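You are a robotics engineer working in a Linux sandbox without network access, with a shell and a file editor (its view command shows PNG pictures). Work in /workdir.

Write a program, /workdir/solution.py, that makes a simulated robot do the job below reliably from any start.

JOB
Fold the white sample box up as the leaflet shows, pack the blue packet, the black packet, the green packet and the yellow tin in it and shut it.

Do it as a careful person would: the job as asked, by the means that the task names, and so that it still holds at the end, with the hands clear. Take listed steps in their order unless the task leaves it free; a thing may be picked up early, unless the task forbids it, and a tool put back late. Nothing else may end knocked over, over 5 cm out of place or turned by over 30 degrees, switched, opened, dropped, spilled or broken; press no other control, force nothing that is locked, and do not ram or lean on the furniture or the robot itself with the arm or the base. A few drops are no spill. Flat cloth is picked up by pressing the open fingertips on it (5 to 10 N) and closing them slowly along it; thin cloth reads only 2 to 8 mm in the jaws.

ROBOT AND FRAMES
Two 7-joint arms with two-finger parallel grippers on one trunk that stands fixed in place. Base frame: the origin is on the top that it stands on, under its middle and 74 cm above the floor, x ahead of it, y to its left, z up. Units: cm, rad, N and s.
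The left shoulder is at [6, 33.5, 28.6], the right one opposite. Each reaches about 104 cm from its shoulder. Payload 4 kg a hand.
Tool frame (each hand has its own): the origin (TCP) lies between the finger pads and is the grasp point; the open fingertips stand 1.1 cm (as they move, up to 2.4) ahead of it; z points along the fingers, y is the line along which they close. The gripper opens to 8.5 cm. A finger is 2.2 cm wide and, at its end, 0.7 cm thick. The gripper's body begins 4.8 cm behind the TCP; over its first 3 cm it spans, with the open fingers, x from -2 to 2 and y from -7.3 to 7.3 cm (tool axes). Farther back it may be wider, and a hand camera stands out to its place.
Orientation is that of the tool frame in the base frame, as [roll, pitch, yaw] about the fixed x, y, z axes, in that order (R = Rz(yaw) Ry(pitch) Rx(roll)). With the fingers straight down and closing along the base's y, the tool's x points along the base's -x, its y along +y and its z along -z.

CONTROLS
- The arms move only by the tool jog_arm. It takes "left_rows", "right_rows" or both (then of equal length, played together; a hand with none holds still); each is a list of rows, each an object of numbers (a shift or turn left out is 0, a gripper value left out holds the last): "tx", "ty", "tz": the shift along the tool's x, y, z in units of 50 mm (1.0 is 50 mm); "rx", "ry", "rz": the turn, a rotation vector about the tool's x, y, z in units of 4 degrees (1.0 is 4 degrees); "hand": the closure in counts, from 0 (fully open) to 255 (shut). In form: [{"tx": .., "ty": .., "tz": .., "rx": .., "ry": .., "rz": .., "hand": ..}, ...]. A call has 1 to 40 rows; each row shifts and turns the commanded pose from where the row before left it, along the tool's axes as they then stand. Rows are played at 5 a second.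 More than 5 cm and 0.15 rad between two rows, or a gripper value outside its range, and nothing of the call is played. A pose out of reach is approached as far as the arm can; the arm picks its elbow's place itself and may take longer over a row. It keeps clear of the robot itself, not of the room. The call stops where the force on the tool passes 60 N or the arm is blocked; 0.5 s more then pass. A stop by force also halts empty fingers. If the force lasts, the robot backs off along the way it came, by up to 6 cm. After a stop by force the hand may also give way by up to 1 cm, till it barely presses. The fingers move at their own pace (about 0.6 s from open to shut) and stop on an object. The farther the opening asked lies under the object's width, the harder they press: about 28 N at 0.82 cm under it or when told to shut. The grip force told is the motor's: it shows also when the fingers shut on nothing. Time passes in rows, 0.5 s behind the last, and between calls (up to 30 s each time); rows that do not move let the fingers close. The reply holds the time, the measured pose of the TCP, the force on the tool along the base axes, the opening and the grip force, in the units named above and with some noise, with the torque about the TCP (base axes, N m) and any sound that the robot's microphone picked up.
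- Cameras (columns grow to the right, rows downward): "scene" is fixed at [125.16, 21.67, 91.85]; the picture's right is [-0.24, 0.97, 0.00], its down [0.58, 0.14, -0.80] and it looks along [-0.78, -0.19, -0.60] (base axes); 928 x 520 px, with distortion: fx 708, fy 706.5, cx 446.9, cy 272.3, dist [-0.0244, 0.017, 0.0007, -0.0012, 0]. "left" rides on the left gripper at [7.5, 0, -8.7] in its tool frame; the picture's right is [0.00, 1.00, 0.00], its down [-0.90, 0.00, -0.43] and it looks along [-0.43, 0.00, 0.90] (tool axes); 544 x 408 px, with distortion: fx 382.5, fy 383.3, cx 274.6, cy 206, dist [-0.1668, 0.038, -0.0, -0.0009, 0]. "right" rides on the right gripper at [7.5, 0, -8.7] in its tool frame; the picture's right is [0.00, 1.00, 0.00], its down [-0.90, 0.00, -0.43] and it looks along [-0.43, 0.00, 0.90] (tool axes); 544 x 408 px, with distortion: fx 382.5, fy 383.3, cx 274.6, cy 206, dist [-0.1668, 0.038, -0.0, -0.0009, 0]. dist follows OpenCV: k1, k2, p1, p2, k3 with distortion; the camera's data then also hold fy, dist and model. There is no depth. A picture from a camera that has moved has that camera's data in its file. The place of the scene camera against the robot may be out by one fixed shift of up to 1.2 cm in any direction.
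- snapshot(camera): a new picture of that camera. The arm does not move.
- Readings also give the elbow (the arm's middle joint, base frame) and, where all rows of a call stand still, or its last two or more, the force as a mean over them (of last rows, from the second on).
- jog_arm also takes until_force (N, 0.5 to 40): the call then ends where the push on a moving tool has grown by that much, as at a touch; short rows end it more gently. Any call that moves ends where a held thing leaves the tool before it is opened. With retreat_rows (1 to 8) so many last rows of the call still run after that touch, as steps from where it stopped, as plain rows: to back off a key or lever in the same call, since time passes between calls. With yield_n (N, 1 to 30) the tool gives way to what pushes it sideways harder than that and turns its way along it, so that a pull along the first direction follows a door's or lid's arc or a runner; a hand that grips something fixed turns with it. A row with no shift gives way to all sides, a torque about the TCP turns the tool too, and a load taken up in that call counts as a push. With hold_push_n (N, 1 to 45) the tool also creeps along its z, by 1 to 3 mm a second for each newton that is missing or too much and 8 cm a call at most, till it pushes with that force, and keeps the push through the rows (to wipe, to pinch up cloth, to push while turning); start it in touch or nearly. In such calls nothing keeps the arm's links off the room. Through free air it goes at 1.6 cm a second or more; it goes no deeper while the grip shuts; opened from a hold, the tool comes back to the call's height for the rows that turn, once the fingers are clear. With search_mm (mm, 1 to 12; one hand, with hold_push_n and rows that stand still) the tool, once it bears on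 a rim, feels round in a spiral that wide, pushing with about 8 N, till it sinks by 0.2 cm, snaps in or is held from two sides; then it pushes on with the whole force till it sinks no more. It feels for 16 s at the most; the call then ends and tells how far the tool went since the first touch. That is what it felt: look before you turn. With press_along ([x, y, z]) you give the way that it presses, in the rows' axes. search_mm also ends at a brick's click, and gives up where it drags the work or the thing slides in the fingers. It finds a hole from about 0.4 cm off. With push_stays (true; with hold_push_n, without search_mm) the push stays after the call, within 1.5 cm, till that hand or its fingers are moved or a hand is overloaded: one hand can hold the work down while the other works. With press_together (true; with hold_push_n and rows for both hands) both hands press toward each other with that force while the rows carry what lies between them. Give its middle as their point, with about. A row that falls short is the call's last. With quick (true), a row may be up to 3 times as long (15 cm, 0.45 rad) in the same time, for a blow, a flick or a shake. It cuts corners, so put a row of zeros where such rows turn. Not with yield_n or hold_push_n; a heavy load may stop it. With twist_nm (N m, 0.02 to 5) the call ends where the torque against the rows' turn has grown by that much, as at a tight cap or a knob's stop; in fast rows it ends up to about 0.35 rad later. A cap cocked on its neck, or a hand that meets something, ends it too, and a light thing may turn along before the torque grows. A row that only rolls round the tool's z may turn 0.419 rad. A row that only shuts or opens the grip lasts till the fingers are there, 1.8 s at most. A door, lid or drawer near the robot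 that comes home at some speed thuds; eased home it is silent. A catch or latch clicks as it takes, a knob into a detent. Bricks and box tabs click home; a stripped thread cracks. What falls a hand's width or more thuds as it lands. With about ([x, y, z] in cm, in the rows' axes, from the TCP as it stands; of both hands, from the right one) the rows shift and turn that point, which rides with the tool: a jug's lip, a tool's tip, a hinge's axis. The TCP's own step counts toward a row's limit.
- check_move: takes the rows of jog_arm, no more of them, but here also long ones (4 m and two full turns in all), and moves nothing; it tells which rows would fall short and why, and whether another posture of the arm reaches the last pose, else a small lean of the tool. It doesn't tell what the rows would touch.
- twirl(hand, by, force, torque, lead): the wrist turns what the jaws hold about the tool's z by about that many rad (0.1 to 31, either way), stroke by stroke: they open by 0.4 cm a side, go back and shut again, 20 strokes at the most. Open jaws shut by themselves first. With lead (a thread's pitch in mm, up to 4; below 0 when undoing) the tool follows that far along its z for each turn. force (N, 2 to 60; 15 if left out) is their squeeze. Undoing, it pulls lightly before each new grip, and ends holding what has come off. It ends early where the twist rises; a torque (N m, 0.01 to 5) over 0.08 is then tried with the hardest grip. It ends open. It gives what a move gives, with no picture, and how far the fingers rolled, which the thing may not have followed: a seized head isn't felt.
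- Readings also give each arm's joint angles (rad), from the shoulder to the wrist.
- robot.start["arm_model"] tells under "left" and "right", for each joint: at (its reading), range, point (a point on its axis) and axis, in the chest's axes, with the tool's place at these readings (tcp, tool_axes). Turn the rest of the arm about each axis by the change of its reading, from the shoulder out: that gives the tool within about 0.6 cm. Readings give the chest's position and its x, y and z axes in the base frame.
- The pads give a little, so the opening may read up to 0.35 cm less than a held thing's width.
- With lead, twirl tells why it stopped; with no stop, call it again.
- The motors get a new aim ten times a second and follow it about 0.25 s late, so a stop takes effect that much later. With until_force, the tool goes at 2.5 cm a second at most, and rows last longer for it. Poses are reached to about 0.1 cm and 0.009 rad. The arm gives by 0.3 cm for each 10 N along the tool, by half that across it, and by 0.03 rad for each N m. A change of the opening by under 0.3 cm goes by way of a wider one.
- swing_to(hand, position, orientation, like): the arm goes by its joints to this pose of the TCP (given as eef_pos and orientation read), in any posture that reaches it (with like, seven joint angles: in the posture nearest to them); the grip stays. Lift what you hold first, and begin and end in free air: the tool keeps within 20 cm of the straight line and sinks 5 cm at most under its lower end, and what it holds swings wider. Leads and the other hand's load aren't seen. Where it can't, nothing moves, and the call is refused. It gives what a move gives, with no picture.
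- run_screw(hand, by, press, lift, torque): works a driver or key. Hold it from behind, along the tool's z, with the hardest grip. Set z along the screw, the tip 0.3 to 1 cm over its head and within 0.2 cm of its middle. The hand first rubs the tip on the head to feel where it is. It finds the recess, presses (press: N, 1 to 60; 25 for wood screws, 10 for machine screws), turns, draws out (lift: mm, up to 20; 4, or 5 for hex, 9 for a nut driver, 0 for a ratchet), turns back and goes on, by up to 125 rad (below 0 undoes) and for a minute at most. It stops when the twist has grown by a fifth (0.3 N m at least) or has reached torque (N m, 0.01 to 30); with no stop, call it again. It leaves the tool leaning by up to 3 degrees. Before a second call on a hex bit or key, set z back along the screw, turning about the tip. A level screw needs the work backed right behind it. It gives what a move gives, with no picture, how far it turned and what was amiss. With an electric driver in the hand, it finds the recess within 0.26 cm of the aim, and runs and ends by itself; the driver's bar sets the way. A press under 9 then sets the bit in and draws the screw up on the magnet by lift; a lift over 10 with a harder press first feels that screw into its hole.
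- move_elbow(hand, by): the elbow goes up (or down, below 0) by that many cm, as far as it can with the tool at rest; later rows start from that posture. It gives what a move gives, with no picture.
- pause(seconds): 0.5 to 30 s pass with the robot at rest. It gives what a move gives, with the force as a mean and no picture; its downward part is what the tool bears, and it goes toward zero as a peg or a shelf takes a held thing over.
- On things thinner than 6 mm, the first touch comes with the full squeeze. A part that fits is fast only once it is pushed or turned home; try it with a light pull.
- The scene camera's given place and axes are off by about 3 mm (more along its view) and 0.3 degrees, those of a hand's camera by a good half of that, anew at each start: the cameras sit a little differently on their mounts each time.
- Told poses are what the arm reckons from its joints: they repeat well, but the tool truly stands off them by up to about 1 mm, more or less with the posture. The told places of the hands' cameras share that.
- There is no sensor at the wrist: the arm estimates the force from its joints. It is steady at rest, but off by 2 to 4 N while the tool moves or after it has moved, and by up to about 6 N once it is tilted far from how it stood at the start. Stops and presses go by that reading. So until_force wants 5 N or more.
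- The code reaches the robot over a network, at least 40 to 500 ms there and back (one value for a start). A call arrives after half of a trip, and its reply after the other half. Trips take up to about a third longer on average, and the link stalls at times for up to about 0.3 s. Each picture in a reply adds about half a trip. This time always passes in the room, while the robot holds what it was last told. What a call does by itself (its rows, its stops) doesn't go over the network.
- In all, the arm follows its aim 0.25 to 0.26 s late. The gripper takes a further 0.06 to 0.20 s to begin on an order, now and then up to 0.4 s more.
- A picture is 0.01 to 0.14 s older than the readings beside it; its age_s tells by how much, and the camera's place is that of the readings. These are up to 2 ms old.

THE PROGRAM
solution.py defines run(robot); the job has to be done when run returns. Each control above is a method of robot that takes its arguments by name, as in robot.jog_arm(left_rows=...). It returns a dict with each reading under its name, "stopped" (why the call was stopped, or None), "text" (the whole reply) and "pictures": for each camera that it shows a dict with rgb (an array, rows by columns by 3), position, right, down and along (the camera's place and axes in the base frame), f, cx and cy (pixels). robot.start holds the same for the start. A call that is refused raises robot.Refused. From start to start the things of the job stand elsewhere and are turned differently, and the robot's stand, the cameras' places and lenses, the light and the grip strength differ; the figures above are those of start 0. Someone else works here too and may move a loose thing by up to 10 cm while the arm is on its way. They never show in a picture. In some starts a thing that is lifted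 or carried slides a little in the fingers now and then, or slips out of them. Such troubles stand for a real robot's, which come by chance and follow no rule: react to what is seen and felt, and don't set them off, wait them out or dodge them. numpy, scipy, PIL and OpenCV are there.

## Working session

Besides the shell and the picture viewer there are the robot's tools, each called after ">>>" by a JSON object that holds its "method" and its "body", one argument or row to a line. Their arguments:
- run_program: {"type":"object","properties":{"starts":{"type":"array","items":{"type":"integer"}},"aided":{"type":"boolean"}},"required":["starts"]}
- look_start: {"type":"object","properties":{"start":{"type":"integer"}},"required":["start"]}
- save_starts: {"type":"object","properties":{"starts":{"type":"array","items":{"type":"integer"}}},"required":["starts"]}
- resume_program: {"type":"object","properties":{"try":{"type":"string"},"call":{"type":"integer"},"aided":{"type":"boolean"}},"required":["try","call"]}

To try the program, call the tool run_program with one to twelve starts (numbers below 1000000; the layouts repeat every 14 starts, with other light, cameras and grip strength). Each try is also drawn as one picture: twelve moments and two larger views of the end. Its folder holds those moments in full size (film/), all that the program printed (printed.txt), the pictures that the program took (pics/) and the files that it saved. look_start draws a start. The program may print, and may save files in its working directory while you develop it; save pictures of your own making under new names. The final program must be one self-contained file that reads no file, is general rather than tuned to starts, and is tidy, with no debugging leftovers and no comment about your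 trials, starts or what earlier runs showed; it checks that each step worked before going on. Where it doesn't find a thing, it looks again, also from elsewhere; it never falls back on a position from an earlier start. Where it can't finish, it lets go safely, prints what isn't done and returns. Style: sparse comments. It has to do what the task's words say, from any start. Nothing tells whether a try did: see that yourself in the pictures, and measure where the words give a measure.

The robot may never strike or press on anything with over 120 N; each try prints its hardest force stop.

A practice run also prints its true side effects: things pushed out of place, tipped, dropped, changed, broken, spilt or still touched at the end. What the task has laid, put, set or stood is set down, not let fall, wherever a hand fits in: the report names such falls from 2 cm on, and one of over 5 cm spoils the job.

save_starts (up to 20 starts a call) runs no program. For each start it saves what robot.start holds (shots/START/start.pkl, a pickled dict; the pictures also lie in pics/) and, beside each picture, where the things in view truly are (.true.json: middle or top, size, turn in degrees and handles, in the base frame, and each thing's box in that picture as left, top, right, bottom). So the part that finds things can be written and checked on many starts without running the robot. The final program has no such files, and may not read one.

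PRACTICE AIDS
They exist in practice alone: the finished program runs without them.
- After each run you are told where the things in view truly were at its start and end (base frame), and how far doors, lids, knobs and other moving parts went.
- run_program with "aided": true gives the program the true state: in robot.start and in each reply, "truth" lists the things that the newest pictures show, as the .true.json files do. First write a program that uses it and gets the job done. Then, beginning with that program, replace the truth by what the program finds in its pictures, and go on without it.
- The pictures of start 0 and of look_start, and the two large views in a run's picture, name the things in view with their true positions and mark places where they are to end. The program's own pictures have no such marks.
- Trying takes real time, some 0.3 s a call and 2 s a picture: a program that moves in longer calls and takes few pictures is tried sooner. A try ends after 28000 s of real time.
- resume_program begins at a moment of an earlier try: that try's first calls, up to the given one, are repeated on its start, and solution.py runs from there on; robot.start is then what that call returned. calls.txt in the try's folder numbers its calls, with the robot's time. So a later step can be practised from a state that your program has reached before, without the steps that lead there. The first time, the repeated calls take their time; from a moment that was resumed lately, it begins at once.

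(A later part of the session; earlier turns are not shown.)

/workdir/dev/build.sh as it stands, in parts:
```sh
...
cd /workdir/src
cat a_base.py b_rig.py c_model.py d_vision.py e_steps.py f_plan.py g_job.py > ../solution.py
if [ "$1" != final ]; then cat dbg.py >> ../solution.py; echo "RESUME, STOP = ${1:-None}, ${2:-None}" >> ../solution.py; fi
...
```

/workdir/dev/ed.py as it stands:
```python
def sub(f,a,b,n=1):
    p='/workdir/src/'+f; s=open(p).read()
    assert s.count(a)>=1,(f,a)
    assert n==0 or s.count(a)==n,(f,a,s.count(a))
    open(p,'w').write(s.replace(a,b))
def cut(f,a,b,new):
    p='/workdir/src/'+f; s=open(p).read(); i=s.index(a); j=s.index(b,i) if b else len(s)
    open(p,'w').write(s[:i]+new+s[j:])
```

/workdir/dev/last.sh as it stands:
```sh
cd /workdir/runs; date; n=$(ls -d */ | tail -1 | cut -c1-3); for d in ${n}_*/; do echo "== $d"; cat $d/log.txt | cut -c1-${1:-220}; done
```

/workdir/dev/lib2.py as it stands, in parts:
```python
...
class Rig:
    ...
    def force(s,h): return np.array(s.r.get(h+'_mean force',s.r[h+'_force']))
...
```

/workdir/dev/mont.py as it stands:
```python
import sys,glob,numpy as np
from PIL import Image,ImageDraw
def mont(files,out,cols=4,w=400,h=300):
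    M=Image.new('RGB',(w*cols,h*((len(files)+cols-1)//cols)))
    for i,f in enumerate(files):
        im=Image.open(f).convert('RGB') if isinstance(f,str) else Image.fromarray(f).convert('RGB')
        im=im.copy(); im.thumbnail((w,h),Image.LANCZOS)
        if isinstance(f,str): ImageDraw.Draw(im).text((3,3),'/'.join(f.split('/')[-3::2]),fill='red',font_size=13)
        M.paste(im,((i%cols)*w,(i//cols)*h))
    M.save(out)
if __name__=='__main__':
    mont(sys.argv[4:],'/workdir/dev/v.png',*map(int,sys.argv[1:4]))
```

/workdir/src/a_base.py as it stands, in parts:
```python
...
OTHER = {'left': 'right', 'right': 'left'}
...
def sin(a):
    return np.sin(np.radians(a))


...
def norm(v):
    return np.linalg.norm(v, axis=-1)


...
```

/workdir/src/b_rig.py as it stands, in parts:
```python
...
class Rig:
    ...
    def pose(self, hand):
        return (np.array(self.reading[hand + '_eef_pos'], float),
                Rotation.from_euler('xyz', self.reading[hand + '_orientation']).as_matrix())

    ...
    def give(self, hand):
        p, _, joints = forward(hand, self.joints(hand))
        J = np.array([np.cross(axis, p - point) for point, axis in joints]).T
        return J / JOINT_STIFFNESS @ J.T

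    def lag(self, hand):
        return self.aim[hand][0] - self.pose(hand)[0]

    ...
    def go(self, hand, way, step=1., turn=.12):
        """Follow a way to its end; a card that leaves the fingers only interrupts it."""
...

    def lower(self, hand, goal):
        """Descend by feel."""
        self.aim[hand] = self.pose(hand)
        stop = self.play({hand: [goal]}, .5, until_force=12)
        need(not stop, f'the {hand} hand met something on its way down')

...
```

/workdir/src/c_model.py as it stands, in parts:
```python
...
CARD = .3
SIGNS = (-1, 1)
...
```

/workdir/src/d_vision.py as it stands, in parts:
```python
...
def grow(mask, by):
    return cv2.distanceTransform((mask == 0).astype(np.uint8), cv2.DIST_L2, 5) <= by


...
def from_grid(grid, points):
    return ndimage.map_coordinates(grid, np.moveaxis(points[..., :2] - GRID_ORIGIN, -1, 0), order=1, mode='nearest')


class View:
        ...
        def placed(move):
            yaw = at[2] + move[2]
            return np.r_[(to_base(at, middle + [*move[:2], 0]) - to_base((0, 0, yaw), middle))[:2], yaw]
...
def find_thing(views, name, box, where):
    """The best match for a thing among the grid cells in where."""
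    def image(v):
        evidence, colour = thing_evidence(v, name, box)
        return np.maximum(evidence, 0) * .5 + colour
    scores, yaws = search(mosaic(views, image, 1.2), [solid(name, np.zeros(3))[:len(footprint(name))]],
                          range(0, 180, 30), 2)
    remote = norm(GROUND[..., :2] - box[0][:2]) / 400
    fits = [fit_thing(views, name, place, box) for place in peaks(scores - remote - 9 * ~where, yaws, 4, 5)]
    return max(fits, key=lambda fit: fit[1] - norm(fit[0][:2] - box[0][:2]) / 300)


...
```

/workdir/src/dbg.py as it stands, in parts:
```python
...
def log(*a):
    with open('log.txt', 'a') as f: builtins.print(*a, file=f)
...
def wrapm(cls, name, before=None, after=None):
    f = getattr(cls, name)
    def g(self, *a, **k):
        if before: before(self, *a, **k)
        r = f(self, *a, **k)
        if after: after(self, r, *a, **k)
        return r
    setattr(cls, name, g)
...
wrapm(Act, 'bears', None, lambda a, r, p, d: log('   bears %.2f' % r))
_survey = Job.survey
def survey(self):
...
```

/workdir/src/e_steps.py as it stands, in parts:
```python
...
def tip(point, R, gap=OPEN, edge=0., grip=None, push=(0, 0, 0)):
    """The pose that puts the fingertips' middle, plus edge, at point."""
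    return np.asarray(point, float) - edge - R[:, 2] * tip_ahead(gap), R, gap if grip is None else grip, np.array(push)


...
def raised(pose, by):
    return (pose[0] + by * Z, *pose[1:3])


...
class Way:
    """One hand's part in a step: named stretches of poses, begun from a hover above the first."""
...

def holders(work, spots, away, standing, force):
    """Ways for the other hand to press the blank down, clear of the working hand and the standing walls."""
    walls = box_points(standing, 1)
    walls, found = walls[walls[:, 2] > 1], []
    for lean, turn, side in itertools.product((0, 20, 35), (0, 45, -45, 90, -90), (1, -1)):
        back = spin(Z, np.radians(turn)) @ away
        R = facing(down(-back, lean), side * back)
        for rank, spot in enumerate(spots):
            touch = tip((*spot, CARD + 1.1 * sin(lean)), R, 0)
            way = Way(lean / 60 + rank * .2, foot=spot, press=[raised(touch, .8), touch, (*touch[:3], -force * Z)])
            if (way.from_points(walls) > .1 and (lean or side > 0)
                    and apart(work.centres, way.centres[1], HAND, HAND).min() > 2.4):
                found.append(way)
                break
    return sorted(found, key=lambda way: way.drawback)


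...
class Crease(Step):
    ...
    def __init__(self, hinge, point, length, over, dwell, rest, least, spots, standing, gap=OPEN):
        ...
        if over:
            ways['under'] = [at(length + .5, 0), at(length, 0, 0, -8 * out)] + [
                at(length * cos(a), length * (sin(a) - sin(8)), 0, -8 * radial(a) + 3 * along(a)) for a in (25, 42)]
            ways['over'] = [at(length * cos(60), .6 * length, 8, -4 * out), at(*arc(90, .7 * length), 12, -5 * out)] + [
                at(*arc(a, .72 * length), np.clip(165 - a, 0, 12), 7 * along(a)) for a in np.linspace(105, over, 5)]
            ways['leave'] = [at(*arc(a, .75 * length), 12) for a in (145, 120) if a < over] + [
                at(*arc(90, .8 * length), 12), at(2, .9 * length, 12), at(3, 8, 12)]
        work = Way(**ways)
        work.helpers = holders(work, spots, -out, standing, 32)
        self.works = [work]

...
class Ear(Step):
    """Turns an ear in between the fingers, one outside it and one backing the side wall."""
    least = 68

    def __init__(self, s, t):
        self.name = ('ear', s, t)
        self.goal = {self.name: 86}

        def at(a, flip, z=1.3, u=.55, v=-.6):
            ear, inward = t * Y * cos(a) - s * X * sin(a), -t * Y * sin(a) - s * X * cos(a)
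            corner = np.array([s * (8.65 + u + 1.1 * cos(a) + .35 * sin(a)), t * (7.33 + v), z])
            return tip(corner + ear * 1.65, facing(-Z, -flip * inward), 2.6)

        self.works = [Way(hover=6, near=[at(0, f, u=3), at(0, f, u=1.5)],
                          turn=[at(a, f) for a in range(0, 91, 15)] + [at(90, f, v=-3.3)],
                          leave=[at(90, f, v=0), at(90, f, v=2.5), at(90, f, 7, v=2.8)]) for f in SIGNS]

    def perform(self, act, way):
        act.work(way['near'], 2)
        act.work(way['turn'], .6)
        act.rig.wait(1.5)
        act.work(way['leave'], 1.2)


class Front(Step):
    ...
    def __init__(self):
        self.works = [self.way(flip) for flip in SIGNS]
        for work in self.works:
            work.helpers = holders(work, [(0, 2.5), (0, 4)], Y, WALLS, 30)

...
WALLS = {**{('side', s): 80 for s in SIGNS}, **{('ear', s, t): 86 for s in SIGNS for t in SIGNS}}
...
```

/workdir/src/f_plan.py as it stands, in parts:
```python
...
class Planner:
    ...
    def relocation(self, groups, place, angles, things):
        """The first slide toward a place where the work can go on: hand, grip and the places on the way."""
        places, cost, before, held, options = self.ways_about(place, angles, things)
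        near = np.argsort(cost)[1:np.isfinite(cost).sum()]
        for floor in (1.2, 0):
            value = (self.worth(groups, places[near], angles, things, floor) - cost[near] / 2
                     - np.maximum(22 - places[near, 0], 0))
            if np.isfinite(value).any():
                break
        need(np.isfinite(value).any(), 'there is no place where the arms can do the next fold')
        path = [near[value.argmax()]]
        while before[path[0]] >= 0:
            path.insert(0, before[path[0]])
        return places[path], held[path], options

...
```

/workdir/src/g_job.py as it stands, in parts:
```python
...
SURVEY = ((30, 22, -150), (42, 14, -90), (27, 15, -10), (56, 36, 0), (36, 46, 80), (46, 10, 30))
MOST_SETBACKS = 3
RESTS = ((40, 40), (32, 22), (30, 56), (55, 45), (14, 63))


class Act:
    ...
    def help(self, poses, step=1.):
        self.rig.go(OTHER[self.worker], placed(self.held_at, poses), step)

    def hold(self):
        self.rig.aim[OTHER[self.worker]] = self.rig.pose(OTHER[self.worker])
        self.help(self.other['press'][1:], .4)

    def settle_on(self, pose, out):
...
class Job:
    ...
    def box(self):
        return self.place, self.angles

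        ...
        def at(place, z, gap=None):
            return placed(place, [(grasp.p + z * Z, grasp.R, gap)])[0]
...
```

```bash
cd /workdir; for r in runs/01[4-9]_start7 runs/02*_start*; do if grep -A25 "^def run" $r/solution.py | grep -q "ear("; then echo == $r; grep -A14 "^def run" $r/solution.py; grep "ANG over\|ANG rest\|^over\|^hold" $r/log.txt | cut -c1-170 | head -14; fi; done
```

```text
== runs/014_start7
def run(robot):
    g=Rig(robot)
    sides(g,{-1:'left',1:'right'}); log('call',g.calls-1,g.q('left'),g.q('right'))
    if min(g.truth[k]['now'] for k in('left side','right side'))<60: return
    H=g.at((0,19.5,.3),facing(-Z,X)); g.travel({'right':(H[0]+Z,*H[1:])},9)
    g.hold('right',H,25); g.show('right'); log('call',g.calls-1)
    ear(g,'left',-1,-1); ear(g,'left',1,-1)
hold r t 8.9 p [4.96 0.26 1.28] err [ 0.67  0.57 -1.56] F [-3. -1. 21.] gap 8.64
over l t 29.7 p [-7.24 -0.06  3.41] err [ 0.28  0.07 -0.23] F [-7.  1.  4.] gap 8.58
hold l t 40.4 p [-4.9  -0.14  1.32] err [ 0.78 -0.18 -1.19] F [-4.  2. 17.] gap 8.58
over r t 61.2 p [7.41 0.06 3.46] err [-0.35  0.16 -0.1 ] F [6. 1. 5.] gap 8.51
   ANG rest lbe=-1 lfe=5 ls=80 | [50.7, 13.3, 0.2] 179.0 0
   ANG rest lbe=-1 rs=80 | [50.9, 13.2, 0.2] 179.0 0
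== runs/015_start7
def run(robot):
    g=Rig(robot); g.snap('scene'); g.box()
    H=g.at((0,-13,.3),facing(-Z,-Y)); g.travel({'left':(H[0]+Z,*H[1:])},9)
    g.hold('left',H,22)
    ear(g,'right',-1,1); ear(g,'right',1,1); g.lift('left'); g.box()
    H=g.at((0,19.5,.3),facing(-Z,Y)); g.travel({'right':(H[0]+Z,*H[1:])},9)
    g.hold('right',H,22)
    ear(g,'left',-1,-1); ear(g,'left',1,-1); g.lift('right'); g.box(); log('call',g.calls-1)
    f=front_up(g,'left'); H=g.at((0,2.5,.3),facing(down(-Y,20),Y),0)
    g.travel({'left':next(f),'right':(H[0]+Z,*H[1:])},9); g.hold('right',H,32); g.show('right'); next(f); log('call',g.calls-1)
    roll(g,'left')
   ANG over lbe=150 ls=66 rs=80 | [51.7, 13.6, 0.2] 177.0 0
   ANG rest lbe=83 ls=65 | [51.7, 13.6, 0.2] 177.0 0
   ANG over lbe=83 ls=65 rbe=152 rs=69 | [51.7, 13.6, 0.2] 177.0 0
   ANG rest lbe=83 rbe=85 rs=69 | [51.7, 13.6, 0.2] 177.0 0
   ANG over lbe=83 lfe=166 ls=52 | [50.6, 13.2, 0.4] 180.0 1
   ANG rest lfe=93 ls=51 | [50.6, 13.2, 0.2] 180.0 0
   ANG over rfe=-2 rs=33 | [51.4, 12.9, 0.2] 178.0 0
   ANG rest lfe=93 rfe=-2 | [51.4, 12.9, 0.2] 178.0 0
== runs/016_start7
def run(robot):
    g=Rig(robot); g.snap('scene'); g.box()
    H=g.at((0,-13,.3),facing(-Z,-Y)); g.travel({'left':(H[0]+Z,*H[1:])},9)
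    g.hold('left',H,28)
    ear(g,'right',-1,1); ear(g,'right',1,1); g.lift('left'); g.box()
    H=g.at((0,19.5,.3),facing(-Z,Y)); g.travel({'right':(H[0]+Z,*H[1:])},9)
    g.hold('right',H,28)
    ear(g,'left',-1,-1); ear(g,'left',1,-1); g.lift('right'); g.box(); log('call',g.calls-1)
    g.angles(); g.box()
    if min(g.truth[k]['now'] for k in('left side','right side','left front ear','right front ear'))<65: return
    f=front_up(g,'left'); H=g.at((0,2.5,.3),facing(down(-Y,20),Y),0)
    g.travel({'left':next(f),'right':(H[0]+Z,*H[1:])},9); g.hold('right',H,32); g.show('right'); next(f); log('call',g.calls-1)
    roll(g,'left')
   ANG over lbe=155 ls=84 rs=80 | [51.7, 13.6, 0.2] 177.0 0
   ANG rest lbe=86 ls=80 | [51.7, 13.6, 0.2] 177.0 0
   ANG over lbe=86 ls=80 rbe=155 rs=85 | [51.7, 13.6, 0.2] 177.0 0
   ANG rest rbe=86 rs=81 | [51.7, 13.6, 0.2] 177.0 0
   ANG over lbe=86 lfe=156 ls=85 | [51.6, 13.5, 0.2] 178.0 0
   ANG rest lfe=87 ls=80 rbe=86 | [51.6, 13.5, 0.2] 178.0 0
   ANG over rbe=86 rfe=155 rs=85 | [51.6, 13.5, 0.2] 178.0 0
   ANG rest rfe=86 rs=81 | [51.6, 13.5, 0.2] 178.0 0
```

```bash
cd /workdir; cat runs/034_start10/log.txt | cut -c1-200; echo; cat runs/034_start4/log.txt | cut -c1-200
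```

```text
   look at [ 12.2 -15.2 144.6] err [ 0.01 -0.03] -0.4 m1.00 n2 | 
[29 78s 88r] survey at [ 12.2 -15.2 144.6] err [ 0.01 -0.03] -0.4 blu [ 40   2 105] bla [ 4 11 72] gre [32  9 92] yel [26 16  0]
[29 78s 90r] SLIDE left [0. 3. 3.] 0.0 to [ 20.2 -15.2 144.6] 5
     >> 38 jog_arm stopped in row 3 (left hand): the held thing left the tool
   look at [ 18.3 -15.9 145.4] err [-0.01 -0.13] 0.4 m1.00 n1 | 
[41 107s 118r] PARK blue packet right db0.0 [ 40.   2. 105.] -> [14. 18.  0.] err [ 0.  -0.2]
[51 137s 145r] PARK green packet right db0.0 [32.  9. 92.] -> [14.  8.  0.] err [ 0.   -0.05]
[60 161s 169r] SLIDE left [0. 3. 3.] 0.0 to [ 30.3  -5.9 145.4] 7
     >> 69 jog_arm stopped in row 3 (left hand): the held thing left the tool
   look at [ 26.8  -9.6 144.4] err [-0.01 -0.19] 0.4 m1.00 n1 | 
[72 191s 199r] FOLD s- left 0 5
   settle -1.02
   bears -0.01
   settle -2.29
   bears 0.39
   settle -3.62
   bears 0.36
   look at [ 23.6  -7.7 144.2] err [0.17 0.02] 0.2 m1.00 n1 s-=80 | ls=81
[110 278s 327r] SLIDE left [-10.   0.   5.] 0.0 to [ 27.6  -7.7 124.2] 3
     >> 116 jog_arm heard: thud, thud
   look at [ 27.5  -7.6 125. ] err [0.06 0.11] 0.0 m1.00 n1 | 
[120 322s 390r] FOLD s+ right 0 11
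   settle -0.12
   bears 0.84
   found green packet [33. 22. 39.] err [0.1 0.3]
   look at [ 27.5  -7.7 125.2] err [0.07 0.19] 0.2 m0.99 n1 s+=80 | ls=80 rs=80
[143 385s 458r] FOLD e-- left 1 0
   look at [ 21.6  -6.9 128.2] err [0.04 0.06] 0.2 m1.00 n1 e--=2 | lfe=1 ls=81 rs=80
## Setback: the fold stands at only 2 degrees
   found yellow tin [34. 17.  0.] err [-0.1 -0. ]
   look at [ 21.5  -6.8 128.2] err [0.17 0.02] 0.2 m1.00 n2 e--=3 e-+=1 e+-=2 e++=0 | lfe=1 ls=81 rs=80
[160 426s 505r] FOLD e-- right 1 0
   found black packet [  0.   2. 180.] err [-14.8 -24.9]
   look at [ 15.4  -6.3 131.3] err [0.06 0.01] 0.3 m1.00 n1 e--=3 | lfe=1 ls=81 rs=80
## Setback: the fold stands at only 3 degrees
   look at [ 15.3  -6.3 131.3] err [0.06 0.07] 0.3 m0.99 n2 e--=3 e-+=1 e+-=0 e++=0 | lfe=1 ls=81 rs=80
[179 471s 565r] SLIDE left [-10.   0.   5.] 0.0 to [ 37.3  -0.3 121.3] 12
     >> 187 jog_arm left hand out of reach, approached as far as the arm can: row 11 (row 11: the arm would meet the robot's body; short by 0.4 cm and 0.052 rad)
## Setback: the left hand stopped: out of reach
## Stopped, as the left hand stopped: out of reach. Not done: ('ear', -1, -1), ('ear', -1, 1), ('ear', 1, -1), ('ear', 1, 1), inner, front, ('wing', -1), ('wing', 1), flap, blue packet, black packet, 
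     >> 189 jog_arm left hand out of reach, approached as far as the arm can: row 2 (row 2: the arm would meet the robot's body; short by 2.4 cm and 0.0 rad)
## The hands could not draw back all the way: the left hand stopped: out of reach
END 602r lfe=1 ls=81 rs=80

   look at [ 23.4 -28.2  43.3] err [0.02 0.09] 0.3 m0.99 n2 | 
[33 83s 94r] survey at [ 23.4 -28.2  43.3] err [0.02 0.09] 0.3 blu [ 44 -49 116] bla [ 36 -51 139] gre [ 45 -19  74] yel [ 25 -58  30]
[33 83s 94r] SLIDE left [0. 3. 3.] 0.0 to [ 21.4 -32.2  43.3] 3
     >> 40 jog_arm stopped in row 3 (left hand): the held thing left the tool
   look at [ 21.7 -31.4  43.3] err [-0.01  0.01] -0.7 m1.00 n1 | 
[44 114s 124r] FOLD s+ left 0 21
   settle -0.38
   bears 0.77
   look at [ 21.5 -31.8  44.3] err [0.09 0.12] 0.3 m0.97 n1 s+=79 | rs=80
[65 172s 197r] SLIDE right [10.  0.  5.] 0.0 to [ 33.5 -27.8  64.3] 7
   look at [ 33.2 -27.5  64.3] err [0.15 0.34] 0.3 m0.98 n1 | 
[74 200s 236r] PARK blue packet right db0.0 [ 44. -49. 116.] -> [46. 10.  0.] err [-0.3  0.1]
[84 234s 278r] SLIDE left [10.  0.  5.] 0.0 to [ 47.2 -33.5  84.3] 8
   look at [ 47.4 -33.2  84.7] err [0.26 0.27] 0.7 m1.00 n1 | 
[94 271s 320r] FOLD s- right 0 8
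   settle -0.40
   bears 0.77
   found black packet [ 37. -51. 138.] err [ 0.1 -0. ]
   look at [ 47.3 -32.8  84.4] err [0.04 0.16] 0.4 m1.00 n1 s-=81 | lbe=-1 lfe=-1 ls=79 rs=79
[117 330s 399r] FOLD e-- right 1 0
   look at [ 43.1 -27.9  87.1] err [0.24 0.24] 0.1 m1.00 n1 e--=0 | lbe=-1 lfe=1 ls=79 rs=79
## Setback: the fold stands at only 0 degrees
   look at [ 43.1 -28.1  87.3] err [0.01 0.24] 0.3 m0.99 n2 e--=0 e-+=0 e+-=0 e++=-2 | lbe=-1 lfe=1 ls=79 rs=79
[133 369s 439r] FOLD e+- right 1 0
[133 369s 439r] PARK green packet right db1.0 [ 45. -19.  74.] -> [ 12.  -4. 150.] err [ 1. -6.]
   found green packet [ 44. -13.  81.] err [0.  0.1]
[138 383s 455r] FOLD e+- right 1 0
   look at [ 38.5 -32.1  84.5] err [-0.14  0.09] 0.5 m1.00 n1 e+-=1 | lbe=-1 lfe=1 ls=79 rfe=1 rs=80
## Setback: the fold stands at only 1 degrees
   found yellow tin [ 25. -57.   0.] err [-0.2  0. ]
   look at [ 38.5 -32.1  84.1] err [-0.05  0.09] 0.1 m0.99 n2 e--=1 e-+=-1 e+-=2 e++=-2 | lbe=-1 lfe=1 ls=79 rfe=1 rs=80
[157 434s 512r] FOLD e++ left 0 0
   look at [ 39.7 -37.   85. ] err [-0.2   0.13] 0.0 m1.00 n1 e++=0 | lbe=-1 lfe=1 ls=79 rbe=2 rfe=1 rs=80
## Setback: the fold stands at only 0 degrees
## Stopped, as the fold stands at only 0 degrees. Not done: ('ear', -1, -1), ('ear', -1, 1), ('ear', 1, -1), ('ear', 1, 1), inner, front, ('wing', -1), ('wing', 1), flap, blue packet, black packet, gr
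END 542r lbe=-1 lfe=1 ls=79 rbe=2 rfe=1 rs=80
```

View /workdir/runs/034_start10/film.png

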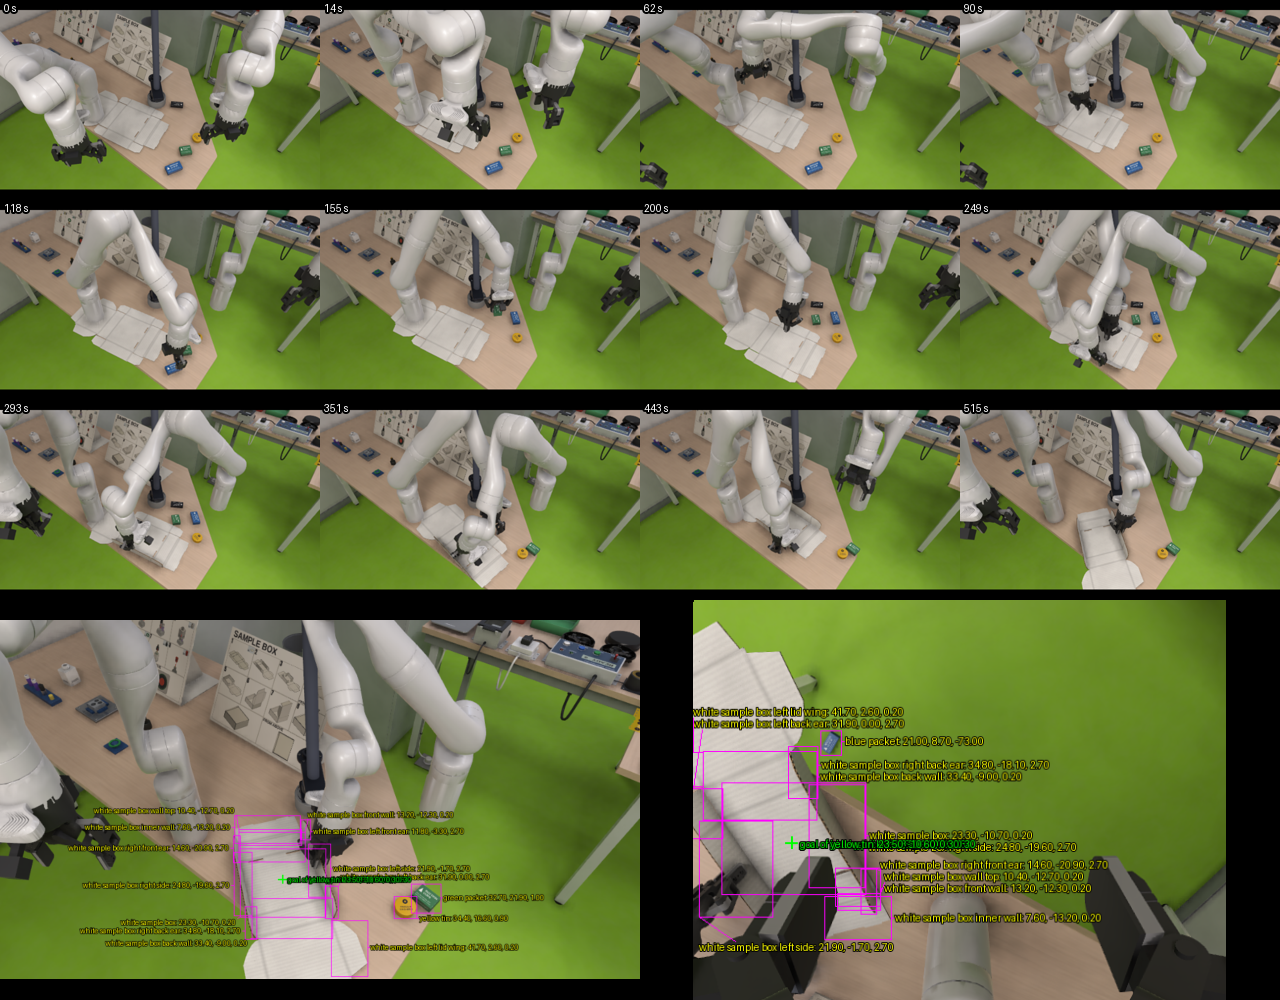

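```bash
cd /workdir/src; cat > e.py <<'EOF'
exec(open('../dev/ed.py').read())
sub('f_plan.py', "        return places[path], held[path], options",
"""        turns = np.unwrap(places[path, 2], period=360)
        return np.c_[places[path, :2], turns], held[path], options""")
sub('e_steps.py', "def holders(work, spots, away, standing, force):", "def holders(work, spots, away, standing, gap=0):")
sub('e_steps.py', """            touch = tip((*spot, CARD + 1.1 * sin(lean)), R, 0)
            way = Way(lean / 60 + rank * .2, foot=spot, press=[raised(touch, .8), touch, (*touch[:3], -force * Z)])""",
"""            touch = tip((*spot, CARD + 1.1 * sin(lean)), R, gap)
            way = Way(lean / 60 + rank * .2, foot=spot, press=[raised(touch, .8), touch])""")
sub('e_steps.py', "holders(work, spots, -out, standing, 32)", "holders(work, spots, -out, standing)")
sub('e_steps.py', "Y, WALLS, 30)", "Y, WALLS)")
sub('e_steps.py', """at(90, f, 7, v=2.8)]) for f in SIGNS]

    def perform(self, act, way):
""", """at(90, f, 7, v=2.8)]) for f in SIGNS]
        spots = [(0, -13), (-3 * s, -13)] if t > 0 else [(0, 13), (0, 19)]
        for work in self.works:
            work.helpers = holders(work, spots, -t * Y, WALLS, 6)

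    def perform(self, act, way):
        act.hold()
""")
sub('e_steps.py', '"""Turns an ear in between the fingers, one outside it and one backing the side wall."""',
 '"""Turns an ear in with one finger while the other backs the side wall."""')
sub('g_job.py', """        self.rig.aim[OTHER[self.worker]] = self.rig.pose(OTHER[self.worker])
        self.help(self.other['press'][1:], .4)
""", """        self.rig.press(OTHER[self.worker], placed(self.held_at, self.other['press'])[1], HOLDING)
""")
sub('g_job.py', "MOST_SETBACKS = 3\n", "MOST_SETBACKS = 3\nHOLDING = 32\n")
sub('b_rig.py', """    def lower(self, hand, goal):""", '''    def press(self, hand, touch, force):
        """Bear down at a pose, deeper or less deep till the arm gives as it does under that force."""
        for _ in range(3):
            self.go(hand, [(*touch, -force * Z)], .4)
            miss = self.pose(hand)[0][2] - touch[0][2]
            if abs(miss) < .1 * force * self.give(hand)[2, 2]:
                return
            touch = (touch[0] + np.clip(miss, -.4, .4) * Z, *touch[1:])

    def lower(self, hand, goal):''')
sub('d_vision.py', """    return max(fits, key=lambda fit: fit[1] - norm(fit[0][:2] - box[0][:2]) / 300)""",
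"""    fits = [(place, quality * (from_grid(grow(where, 1) * 1., place[None])[0] > .5)) for place, quality in fits]
    return max(fits, key=lambda fit: fit[1] - norm(fit[0][:2] - box[0][:2]) / 300)""")
sub('dbg.py', "_survey = Job.survey", """wrapm(Rig, 'press', None, lambda g, r, h, t, f: log('   press', h, 'F', np.round(g.reading[h + '_force']), 'lagF', np.round(np.linalg.solve(g.give(h), g.lag(h))), 'miss', g.pose(h)[0] - t[0]))
_survey = Job.survey""")
EOF
python3 e.py; sh ../dev/build.sh; cd ../dev; cat t4.py; time python3 t4.py 7 10 2>&1 | tail -40
```

```text
exec(open('off.py').read())
ims=[]; G=all_steps()
for l in map(int,sys.argv[1:]):
    room,place,found=load(l); P=Planner(room); angles={}; boxes=[(place,{})]; groups=[list(g) for g in G]; out=[]; things=dict(found)
    try:
      while groups:
        c=P.choose(groups[0],place,angles)
        if c is None:
            t=time.time(); path,held,opt=P.relocation(groups,place,angles,things); place=path[-1]; place[2]=wrap(place[2]); boxes.append((place,dict(angles)))
            runs=0;i=0
            while i<len(path)-1: i+=np.cumprod(held[i:],0).sum(0).max()-1; runs+=1
            hit=touching(things,box_points(angles),path).any(0); old=dict(things); things={k:v for (k,v),h in zip(old.items(),hit) if not h}
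            out.append('\n   MOVE %s n=%d grips=%d %.0fs hit=%s:'%(np.round(place).astype(int),len(path),runs,time.time()-t,[k[:3] for k,h in zip(old,hit) if h])); continue
        m=P.rate(c.step,place[None],angles)[0][0]
        hit=touching(things,np.r_[c.work.low(),c.step.sweep(angles)],place[None])[0]
        out.append('%s%s%.1f%s'%(c.step.name[:3] if isinstance(c.step.name,str) else c.step.name[0][0]+''.join('-+'[x>0] for x in c.step.name[1:]),c.hand[0].upper(),m,''.join('!'+k[:3] for k,h in zip(things,hit) if h)))
        angles.update(c.step.goal); groups[0].remove(c.step); things.pop(c.step.name,0)
        if not groups[0]: groups.pop(0)
    except Trouble as e: out.append('FAIL '+str(e))
    print(l,*out,flush=True); ims.append(draw(room,boxes,found,l))
mont(ims,'v%s.png'%sys.argv[1],3,560,440)
Traceback (most recent call last):
  File "/workdir/dev/t4.py", line 4, in <module>
    room,place,found=load(l); P=Planner(room); angles={}; boxes=[(place,{})]; groups=[list(g) for g in G]; out=[]; things=dict(found)
                     ~~~~^^^
  File "<string>", line 6, in load
FileNotFoundError: [Errno 2] No such file or directory: '/workdir/dev/rooms/room7.pkl'
real	0m1.032s
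user	0m1.020s
sys	0m0.085s
```

```bash
cd /workdir/dev; ls rooms; cat off.py; time python3 t4.py 6 10 2>&1 | tail -40
```

```text
room0.pkl
room1.pkl
room10.pkl
room11.pkl
room12.pkl
room13.pkl
room2.pkl
room3.pkl
room4.pkl
room5.pkl
room6.pkl
room8.pkl
room9.pkl
for f in 'a_base b_rig c_model d_vision e_steps f_plan'.split(): exec(open(f'/workdir/src/{f}.py').read())
import pickle,time,sys
from mont import mont
np.set_printoptions(precision=2,suppress=True,linewidth=170)
def load(l):
    d,place,found=pickle.load(open(f'/workdir/dev/rooms/room{l}.pkl','rb')); room=Room.__new__(Room); room.__dict__.update(d); return room,place,found
def draw(room,boxes=(),things={},label='',k=4,dots=()):
    H=(room.solid*(room.LEVELS+2)).max(-1)
    im=np.where(room.top[...,None],[200,170,140],[60,120,40]).astype(np.uint8)
    im[H>0]=cv2.applyColorMap((H*8).astype(np.uint8),cv2.COLORMAP_JET)[...,::-1][H>0]; im[from_columns(GROUND)<0]=0
    im=cv2.resize(im,None,fx=k,fy=k,interpolation=0)
    px=lambda p:np.round((p[...,:2]-GRID_ORIGIN+.5)[...,::-1]*k).astype(np.int32)
    for n,p in things.items(): cv2.fillConvexPoly(im,cv2.convexHull(px(solid(n,p))),{'bl':(0,0,0) if 'ack ' in n else (0,0,255),'gr':(0,200,0),'ye':(255,255,0)}[n[:2]])
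    cols=[(255,255,255),(255,0,255),(255,0,0),(0,255,255),(255,128,0),(0,0,128),(128,0,0),(0,80,0)]
    for i,(place,ang) in enumerate(boxes):
        for mid,_ in panels(ang).values(): cv2.polylines(im,[px(to_base(place,mid))],True,cols[i%8],1)
    for d in dots: cv2.circle(im,tuple(int(c) for c in px(np.array(d))),3,(255,0,0),-1)
    im=np.ascontiguousarray(im[::-1,::-1][20*k:,20*k:-20*k]); cv2.putText(im,str(label),(5,25),0,.9,(255,255,0),2); return im
6 s-L2.4 
   MOVE [  55  -15 -157] n=10 grips=1 22s hit=[]: s+L2.3 e+-L2.5 e++R2.5 e-+R2.5 e--L2.2 innL2.5 froL1.2 
   MOVE [ 55  -1 173] n=8 grips=1 12s hit=[]: w+L2.4 flaR2.4 w-R2.3 bluL2.5 blaL2.5 greL2.5 yelL2.5 lidR2.5
10 
   MOVE [ 30  -1 145] n=10 grips=1 1s hit=['blu', 'gre', 'yel']: s+R2.4 s-L2.4 e-+R2.5 e--L2.4 e++L2.4 e+-L2.4 innL2.5 
   MOVE [ 42   5 125] n=7 grips=1 4s hit=[]: froL1.4 w+R2.3 w-L2.0 flaL1.9 bluL2.5 blaL2.5 greL2.5 yelL2.5 
   MOVE [  40    5 -175] n=7 grips=1 2s hit=[]: lidR2.5
real	0m46.501s
user	0m44.615s
sys	0m2.020s
```

>>> {"method": "run_program", "body": {
  "starts": [7,10,4],
  "aided": true
}}

```text
start 7: the program ran to its end; ended at 327 s after 145 calls; force stops 0; side effects: none; picture: runs/035_start7/film.png
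truly, at the start (base frame, cm): white sample box middle [52.2, 13.5, 0.2], turned 177.0 degrees; blue packet middle [45.0, 42.5, 1.0], turned 176.0 degrees; white sample box inside top [52.2, 13.3, 0.3], turned 177.0 degrees; black packet middle [42.9, 56.3, 0.9], turned 22.0 degrees; green packet middle [53.5, 51.1, 1.0], turned 156.0 degrees; yellow tin middle [61.8, 44.5, 0.9], turned -1.0 degrees; white sample box right back ear middle [40.5, 3.9, 0.2], turned to 0.0 degrees (shut 90.0, open 0.0); leaflet middle [16.5, -5.2, 13.3], turned 90.0 degrees; white sample box right lid wing middle [41.1, -6.2, 0.2], turned to 0.0 degrees (shut 90.0, open 0.0); white sample box right side middle [41.0, 14.0, 0.2], turned to -0.0 degrees (shut 90.0, open 0.0); white sample box back wall middle [51.7, 3.3, 0.2], turned to -0.0 degrees (shut 90.0, open 0.0); white sample box lid middle [51.2, -6.4, 0.2], turned to -0.0 degrees (shut 90.0, open 0.0); white sample box inner wall middle [53.0, 29.4, 0.2], turned to -0.0 degrees (shut 90.0, open 0.0); white sample box right front ear middle [41.5, 24.3, 0.2], turned to -0.0 degrees (shut 90.0, open 0.0); white sample box wall top middle [52.9, 26.6, 0.2], turned to -0.0 degrees (shut 90.0, open 0.0); white sample box lid flap middle [50.8, -15.6, 0.2], turned to 0.0 degrees (shut 90.0, open 0.0)
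truly, at the end (base frame, cm): white sample box middle [38.1, 13.3, 0.2], turned 179.0 degrees; blue packet middle [45.0, 42.5, 1.0], turned 176.0 degrees; white sample box inside top [38.1, 13.2, 0.3], turned 179.0 degrees; black packet middle [42.9, 56.3, 0.9], turned 22.0 degrees; green packet middle [53.5, 51.1, 1.0], turned 156.0 degrees; yellow tin middle [61.8, 44.5, 0.9], turned -1.0 degrees; black nozzle holder middle [37.0, -43.0, 2.6], turned -90.0 degrees; red suction cup middle [43.0, -34.0, 0.9], turned -90.0 degrees; green seal ring middle [49.0, -43.0, 1.5], turned -90.0 degrees; seal rest middle [49.0, -43.0, 0.8], turned 90.0 degrees; white sample box inner wall middle [38.4, 29.3, 0.2], turned to -0.0 degrees (shut 90.0, open 0.0); white sample box wall top middle [38.4, 26.5, 0.2], turned to -0.0 degrees (shut 90.0, open 0.0); white sample box front wall middle [38.3, 23.6, 0.2], turned to 0.0 degrees (shut 90.0, open 0.0); white sample box left front ear middle [49.5, 23.4, 0.2], turned to 0.0 degrees (shut 90.0, open 0.0); white sample box right front ear middle [27.1, 23.8, 0.2], turned to -0.0 degrees (shut 90.0, open 0.0); grey end plate middle [41.0, -64.0, 1.8], turned 90.0 degrees
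truly, parts that move: white sample box right back ear turns from 90 (shut) to 0 (open) degrees: 0 at the start, 0 to 0.4 on the way, 0.4 at the end; white sample box right lid wing turns from 90 (shut) to 0 (open) degrees: 0 at the start, 0 to 0 on the way, 0 at the end; white sample box right side turns from 90 (shut) to 0 (open) degrees: -0 at the start, -0 to 0.4 on the way, 0.3 at the end; white sample box back wall turns from 90 (shut) to 0 (open) degrees: -0 at the start, -0 to -0 on the way, 0 at the end; white sample box lid turns from 90 (shut) to 0 (open) degrees: -0 at the start, -0 to -0 on the way, -0 at the end; white sample box inner wall turns from 90 (shut) to 0 (open) degrees: -0 at the start, -0 to -0 on the way, -0 at the end; white sample box right front ear turns from 90 (shut) to 0 (open) degrees: -0 at the start, -0 to -0 on the way, -0 at the end; white sample box wall top turns from 90 (shut) to 0 (open) degrees: -0 at the start, -0 to -0 on the way, -0 at the end
Setback: the fold stands at only 44 degrees
Setback: the fold stands at only 60 degrees
Setback: the fold stands at only 62 degrees
Stopped, as the fold stands at only 62 degrees. Not done: ('side', -1), ('side', 1), ('ear', -1, -1), ('ear', -1, 1), ('ear', 1, -1), ('ear', 1, 1), inner, front, ('wing', -1), ('wing', 1), flap, blue packet, black packet, green packet, yellow tin, lid

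start 10: the program ran to its end; ended at 493 s after 190 calls; force stops 0; side effects: none; picture: runs/035_start10/film.png
truly, at the start (base frame, cm): white sample box middle [12.2, -15.3, 0.2], turned 145.0 degrees; blue packet middle [39.7, 2.4, 1.0], turned 106.0 degrees; white sample box inside top [12.1, -15.4, 0.3], turned 145.0 degrees; black packet middle [4.0, 10.5, 0.9], turned -104.0 degrees; green packet middle [32.0, 9.2, 1.0], turned 93.0 degrees; yellow tin middle [26.0, 16.2, 0.9], turned 25.0 degrees; white sample box left front ear middle [27.2, -13.4, 0.2], turned to -0.0 degrees (shut 90.0, open 0.0); white sample box left side middle [21.3, -21.8, 0.2], turned to 0.0 degrees (shut 90.0, open 0.0); white sample box inner wall middle [21.4, -2.2, 0.2], turned to -0.0 degrees (shut 90.0, open 0.0); white sample box wall top middle [19.7, -4.6, 0.2], turned to -0.0 degrees (shut 90.0, open 0.0); white sample box left back ear middle [15.4, -30.1, 0.2], turned to 0.0 degrees (shut 90.0, open 0.0); white sample box front wall middle [18.1, -6.9, 0.2], turned to -0.0 degrees (shut 90.0, open 0.0)
truly, at the end (base frame, cm): white sample box middle [18.3, -3.7, 0.2], turned 144.0 degrees; blue packet middle [13.9, 18.0, 1.0], turned 0.0 degrees; white sample box inside top [18.2, -3.8, 0.3], turned 144.0 degrees; black packet middle [4.0, 10.5, 0.9], turned -104.0 degrees; green packet middle [9.1, 12.4, 1.0], turned -1.0 degrees; yellow tin middle [34.0, 16.0, 0.9], turned 26.0 degrees
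truly, parts that move: white sample box left front ear turns from 90 (shut) to 0 (open) degrees: -0 at the start, -0 to 0.2 on the way, 0.2 at the end; white sample box left side turns from 90 (shut) to 0 (open) degrees: 0 at the start, -0.6 to 1.3 on the way, 0.8 at the end; white sample box inner wall turns from 90 (shut) to 0 (open) degrees: -0 at the start, -0 to -0 on the way, -0 at the end; white sample box wall top turns from 90 (shut) to 0 (open) degrees: -0 at the start, -0 to -0 on the way, -0 at the end; white sample box left back ear turns from 90 (shut) to 0 (open) degrees: 0 at the start, 0 to 0.1 on the way, 0.1 at the end; white sample box front wall turns from 90 (shut) to 0 (open) degrees: -0 at the start, -0 to 0.1 on the way, 0 at the end; white sample box back wall turns from 90 (shut) to 0 (open) degrees: -0 at the start, -0 to 0.1 on the way, 0 at the end; white sample box right side turns from 90 (shut) to 0 (open) degrees: -0 at the start, -0 to 0.3 on the way, 0.3 at the end
Setback: the fold stands at only 39 degrees
Setback: the fold stands at only 49 degrees
Setback: the fold stands at only 64 degrees
Stopped, as the fold stands at only 64 degrees. Not done: ('side', -1), ('side', 1), ('ear', -1, -1), ('ear', -1, 1), ('ear', 1, -1), ('ear', 1, 1), inner, front, ('wing', -1), ('wing', 1), flap, blue packet, black packet, green packet, yellow tin, lid

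start 4: the program ran to its end; ended at 287 s after 123 calls; force stops 0; side effects: kit box is still touched; picture: runs/035_start4/film.png
truly, at the start (base frame, cm): white sample box middle [23.4, -28.4, 0.2], turned 43.0 degrees; blue packet middle [43.9, -49.1, 1.0], turned -65.0 degrees; white sample box inside top [23.3, -28.2, 0.3], turned 43.0 degrees; black packet middle [36.5, -51.3, 0.9], turned -43.0 degrees; green packet middle [45.0, -19.1, 1.0], turned 74.0 degrees; yellow tin middle [25.6, -57.4, 0.9], turned 0.0 degrees; leaflet middle [27.0, 8.3, 13.3], turned -55.0 degrees; white sample box right front ear middle [38.6, -28.1, 0.2], turned to -0.0 degrees (shut 90.0, open 0.0); white sample box inner wall middle [34.4, -40.0, 0.2], turned to -0.0 degrees (shut 90.0, open 0.0); white sample box wall top middle [32.4, -37.9, 0.2], turned to -0.0 degrees (shut 90.0, open 0.0); white sample box front wall middle [30.4, -35.8, 0.2], turned to -0.0 degrees (shut 90.0, open 0.0); white sample box right side middle [31.6, -20.7, 0.2], turned to -0.0 degrees (shut 90.0, open 0.0); white sample box right back ear middle [24.5, -13.3, 0.2], turned to 0.0 degrees (shut 90.0, open 0.0); white sample box right lid wing middle [16.9, -6.7, 0.2], turned to 0.0 degrees (shut 90.0, open 0.0); white sample box left side middle [15.3, -36.1, 0.2], turned to 0.0 degrees (shut 90.0, open 0.0); white sample box back wall middle [16.4, -20.9, 0.2], turned to -0.0 degrees (shut 90.0, open 0.0)
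truly, at the end (base frame, cm): white sample box middle [6.3, -44.9, 0.1], turned 44.0 degrees; white sample box inside top [6.2, -44.8, 0.3], turned 44.0 degrees; black packet middle [36.5, -51.3, 0.9], turned -43.0 degrees; green packet middle [45.0, -19.1, 1.0], turned 74.0 degrees; yellow tin middle [43.9, -38.0, 0.9], turned 0.0 degrees; white sample box right side middle [14.4, -37.2, 0.2], turned to 0.9 degrees (shut 90.0, open 0.0); white sample box right front ear middle [21.5, -44.6, 0.2], turned to 0.0 degrees (shut 90.0, open 0.0); white sample box front wall middle [13.4, -52.3, 0.1], turned to 0.0 degrees (shut 90.0, open 0.0); white sample box right back ear middle [7.4, -29.9, 0.2], turned to 0.2 degrees (shut 90.0, open 0.0); white sample box wall top middle [15.4, -54.4, 0.1], turned to 0.0 degrees (shut 90.0, open 0.0); white sample box back wall middle [-0.8, -37.6, 0.1], turned to 0.0 degrees (shut 90.0, open 0.0); white sample box inner wall middle [17.3, -56.5, 0.1], turned to -0.0 degrees (shut 90.0, open 0.0); white sample box left side middle [-1.8, -52.7, 0.1], turned to 0.2 degrees (shut 90.0, open 0.0); white sample box left front ear middle [5.3, -60.1, 0.1], turned to -0.0 degrees (shut 90.0, open 0.0); white sample box right lid wing middle [-0.3, -23.3, 0.2], turned to 0.1 degrees (shut 90.0, open 0.0); white sample box left back ear middle [-8.8, -45.3, 0.1], turned to 0.2 degrees (shut 90.0, open 0.0)
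truly, parts that move: white sample box right front ear turns from 90 (shut) to 0 (open) degrees: -0 at the start, -0 to -0 on the way, 0 at the end; white sample box inner wall turns from 90 (shut) to 0 (open) degrees: -0 at the start, -0 to -0 on the way, -0 at the end; white sample box wall top turns from 90 (shut) to 0 (open) degrees: -0 at the start, -0 to -0 on the way, 0 at the end; white sample box front wall turns from 90 (shut) to 0 (open) degrees: -0 at the start, -0 to 0.1 on the way, 0 at the end; white sample box right side turns from 90 (shut) to 0 (open) degrees: -0 at the start, -0 to 1 on the way, 0.9 at the end; white sample box right back ear turns from 90 (shut) to 0 (open) degrees: 0 at the start, 0 to 0.2 on the way, 0.2 at the end; white sample box right lid wing turns from 90 (shut) to 0 (open) degrees: 0 at the start, 0 to 0.1 on the way, 0.1 at the end; white sample box left side turns from 90 (shut) to 0 (open) degrees: 0 at the start, 0 to 0.3 on the way, 0.2 at the end
Setback: the left hand stopped: stopped in row 13 (left hand): the arm was blocked (hand on the other arm); the commanded pose is now the measured one
Setback: the left hand stopped: out of reach
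Setback: the left hand stopped: out of reach
Stopped, as the left hand stopped: out of reach. Not done: ('side', -1), ('side', 1), ('ear', -1, -1), ('ear', -1, 1), ('ear', 1, -1), ('ear', 1, 1), inner, front, ('wing', -1), ('wing', 1), flap, blue packet, black packet, green packet, yellow tin, lid
The hands could not draw back all the way: the left hand stopped: out of reach
```

```bash
cd /workdir; sh dev/last.sh 200 | grep -v "^## Stopped"
```

```text
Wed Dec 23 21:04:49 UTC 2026
== 035_start10/
   look at [ 12.2 -15.2 144.8] err [ 0.03 -0.09] -0.2 m1.00 n2 | 
[29 78s 82r] survey at [ 12.2 -15.2 144.8] err [ 0.03 -0.09] -0.2 blu [ 40   2 105] bla [ 4 10 75] gre [32  9 92] yel [26 16  0]
[29 78s 85r] SLIDE left [0. 3. 3.] 0.0 to [ 20.2 -13.2 144.8] 5
     >> 39 jog_arm stopped in row 3 (left hand): the held thing left the tool
   look at [ 18.  -14.7 144.4] err [ 0.01 -0.01] 0.4 m1.00 n1 | 
[42 110s 108r] FOLD s- left 0 6
   press right F [0. 0. 2.] lagF [ 0. -0.  1.] miss [-0.01  0.02 -0.01]
   settle -1.01
   bears 0.00
   settle -1.01
   bears -0.02
   settle -1.01
   bears -0.00
   look at [ 16.3 -13.6 143.5] err [-0.1  -0.08] -0.5 m0.98 n1 s-=39 | ls=1
## Setback: the fold stands at only 39 degrees
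   look at [ 16.1 -13.6 143.6] err [0.09 0.09] -0.4 m1.00 n2 s-=-2 s+=-2 | ls=1
[77 204s 201r] PARK blue packet right db0.0 [ 40.   2. 105.] -> [14. 18.  0.] err [ 0.  -0.2]
[87 235s 231r] PARK green packet right db0.0 [32.  9. 92.] -> [12. 10.  0.] err [0. 0.]
     >> 94 jog_arm stopped in row 15 (right hand): the force on the tool changed by as much as was asked
[96 259s 251r] SLIDE left [0. 3. 3.] 0.0 to [ 30.1  -5.6 143.6] 8
     >> 104 jog_arm stopped in row 3 (left hand): the held thing left the tool
   look at [ 26.2  -9.  143.2] err [-0.04 -0.15] 0.2 m1.00 n1 | 
[107 292s 275r] FOLD s- left 0 5
   press right F [ 1. -1. -1.] lagF [-4.  0.  3.] miss [ 0.11 -0.06  0.06]
   settle -2.81
   bears 0.07
   settle -2.81
   bears 0.10
   settle -2.81
   bears 0.09
   look at [ 22.9  -6.9 143.9] err [ 0.06 -0.  ] -0.1 m0.92 n1 s-=49 | 
## Setback: the fold stands at only 49 degrees
   look at [ 22.8  -6.9 144.1] err [0.13 0.06] 0.1 m1.00 n2 s-=-2 s+=0 | 
[143 386s 338r] FOLD s- left 0 5
[143 386s 339r] PARK yellow tin right db0.0 [26. 16.  0.] -> [34. 16.  0.] err [-0.1  0. ]
[152 408s 354r] FOLD s- left 0 5
   press right F [3. 0. 1.] lagF [ 1.  1. -1.] miss [-0.01 -0.07  0.  ]
   settle -1.68
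   bears 0.06
   settle -3.37
   bears 0.06
   settle -4.70
   bears 0.04
   look at [ 19.5  -4.5 140.6] err [-1.45  0.03] -3.4 m0.81 n1 s-=64 | 
## Setback: the fold stands at only 64 degrees
END 431r 
== 035_start4/
   look at [ 23.5 -28.2  43.5] err [0.1  0.03] 0.5 m0.99 n2 | 
[33 82s 88r] survey at [ 23.5 -28.2  43.5] err [0.1  0.03] 0.5 blu [ 44 -49 114] bla [ 36 -51 136] gre [ 45 -19  75] yel [ 25 -57   0]
[33 82s 90r] SLIDE left [0. 3. 3.] 0.0 to [ 21.5 -32.2  43.5] 3
     >> 40 jog_arm stopped in row 3 (left hand): the held thing left the tool
   look at [ 21.6 -31.4  43.1] err [-0.1   0.01] 0.1 m1.00 n1 | 
[44 114s 113r] FOLD s+ left 0 21
   press right F [-1.  2.  2.] lagF [ 0. -4.  4.] miss [-0.04  0.1   0.01]
   settle -3.44
   bears -0.05
   settle -7.18
   bears 0.01
   settle -10.57
   bears 0.51
     >> 75 jog_arm stopped in row 13 (left hand): the arm was blocked (hand on the other arm)
## Setback: the left hand stopped: stopped in row 13 (left hand): the arm was blocked (hand on the other arm); the commanded pose is now the measured one
   look at [ 13.3 -38.6  43.8] err [0.01 0.15] -0.2 m0.98 n2 s-=19 s+=-2 | 
[85 206s 218r] FOLD s+ left 0 21
[85 206s 219r] PARK yellow tin right db0.5 [ 25. -57.   0.] -> [ 44. -38.   0.] err [-0.2  0. ]
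[94 230s 236r] FOLD s+ left 0 21
   press right F [-0.  2.  1.] lagF [ 2. -1.  1.] miss [-0.06  0.05  0.02]
   settle -3.80
   bears -0.03
   settle -7.81
   bears -0.12
     >> 117 jog_arm left hand out of reach, approached as far as the arm can: row 3 (row 3: the arm would meet the other arm; short by 0.3 cm and 0.0 rad)
## Setback: the left hand stopped: out of reach
     >> 120 jog_arm left hand out of reach, approached as far as the arm can: row 3 (row 3: the arm would meet the other arm; short by 1.8 cm and 0.0 rad)
## Setback: the left hand stopped: out of reach
     >> 123 jog_arm left hand out of reach, approached as far as the arm can: row 2 (row 2: the arm would meet the other arm; short by 2.5 cm and 0.0 rad)
## The hands could not draw back all the way: the left hand stopped: out of reach
END 294r 
== 035_start7/
   look at [ 52.4  13.5 177.2] err [-0.23 -0.01] 0.2 m1.00 n2 | 
[31 78s 85r] survey at [ 52.4  13.5 177.2] err [-0.23 -0.01] 0.2 blu [45 43 -3] bla [43 57 27] gre [ 54  51 157] yel [62 44  0]
[31 78s 85r] FOLD s- left 0 8
   press right F [ 2. -2.  2.] lagF [ 2.  1. -2.] miss [-0.12  0.01 -0.02]
   settle -0.90
   bears -0.04
   settle -0.90
   bears -0.02
   settle -0.90
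   bears -0.03
   look at [ 50.7  13.1 178.2] err [-0.35  0.04] -0.8 m0.97 n1 s-=44 | ls=1
## Setback: the fold stands at only 44 degrees
   look at [ 50.6  13.2 178.6] err [-0.2  -0.01] -0.4 m1.00 n2 s-=-2 s+=0 | ls=1
[63 158s 162r] FOLD s- left 0 11
   press right F [-1. -2.  1.] lagF [-3. -1.  2.] miss [ 0.16 -0.03 -0.01]
   settle -1.65
   bears -0.01
   settle -3.18
   bears -0.04
   settle -4.68
   bears -0.02
   look at [ 46.1  13.2 176.2] err [-1.16  0.01] -2.8 m0.84 n1 s-=60 | 
## Setback: the fold stands at only 60 degrees
   look at [ 45.1  13.2 178.5] err [-0.21  0.03] -0.5 m1.00 n2 s-=-2 s+=3 | 
[106 246s 255r] FOLD s- left 0 12
   press right F [ 1. -1.  3.] lagF [ 1.  0. -0.] miss [-0.09  0.01 -0.02]
   settle -2.26
   bears -0.05
   settle -4.22
   bears -0.03
   settle -5.90
   bears -0.05
   look at [37.6  1.1 -4.1] err [ 0.25 12.27] 176.9 m0.83 n1 s-=62 | 
## Setback: the fold stands at only 62 degrees
END 333r 
```

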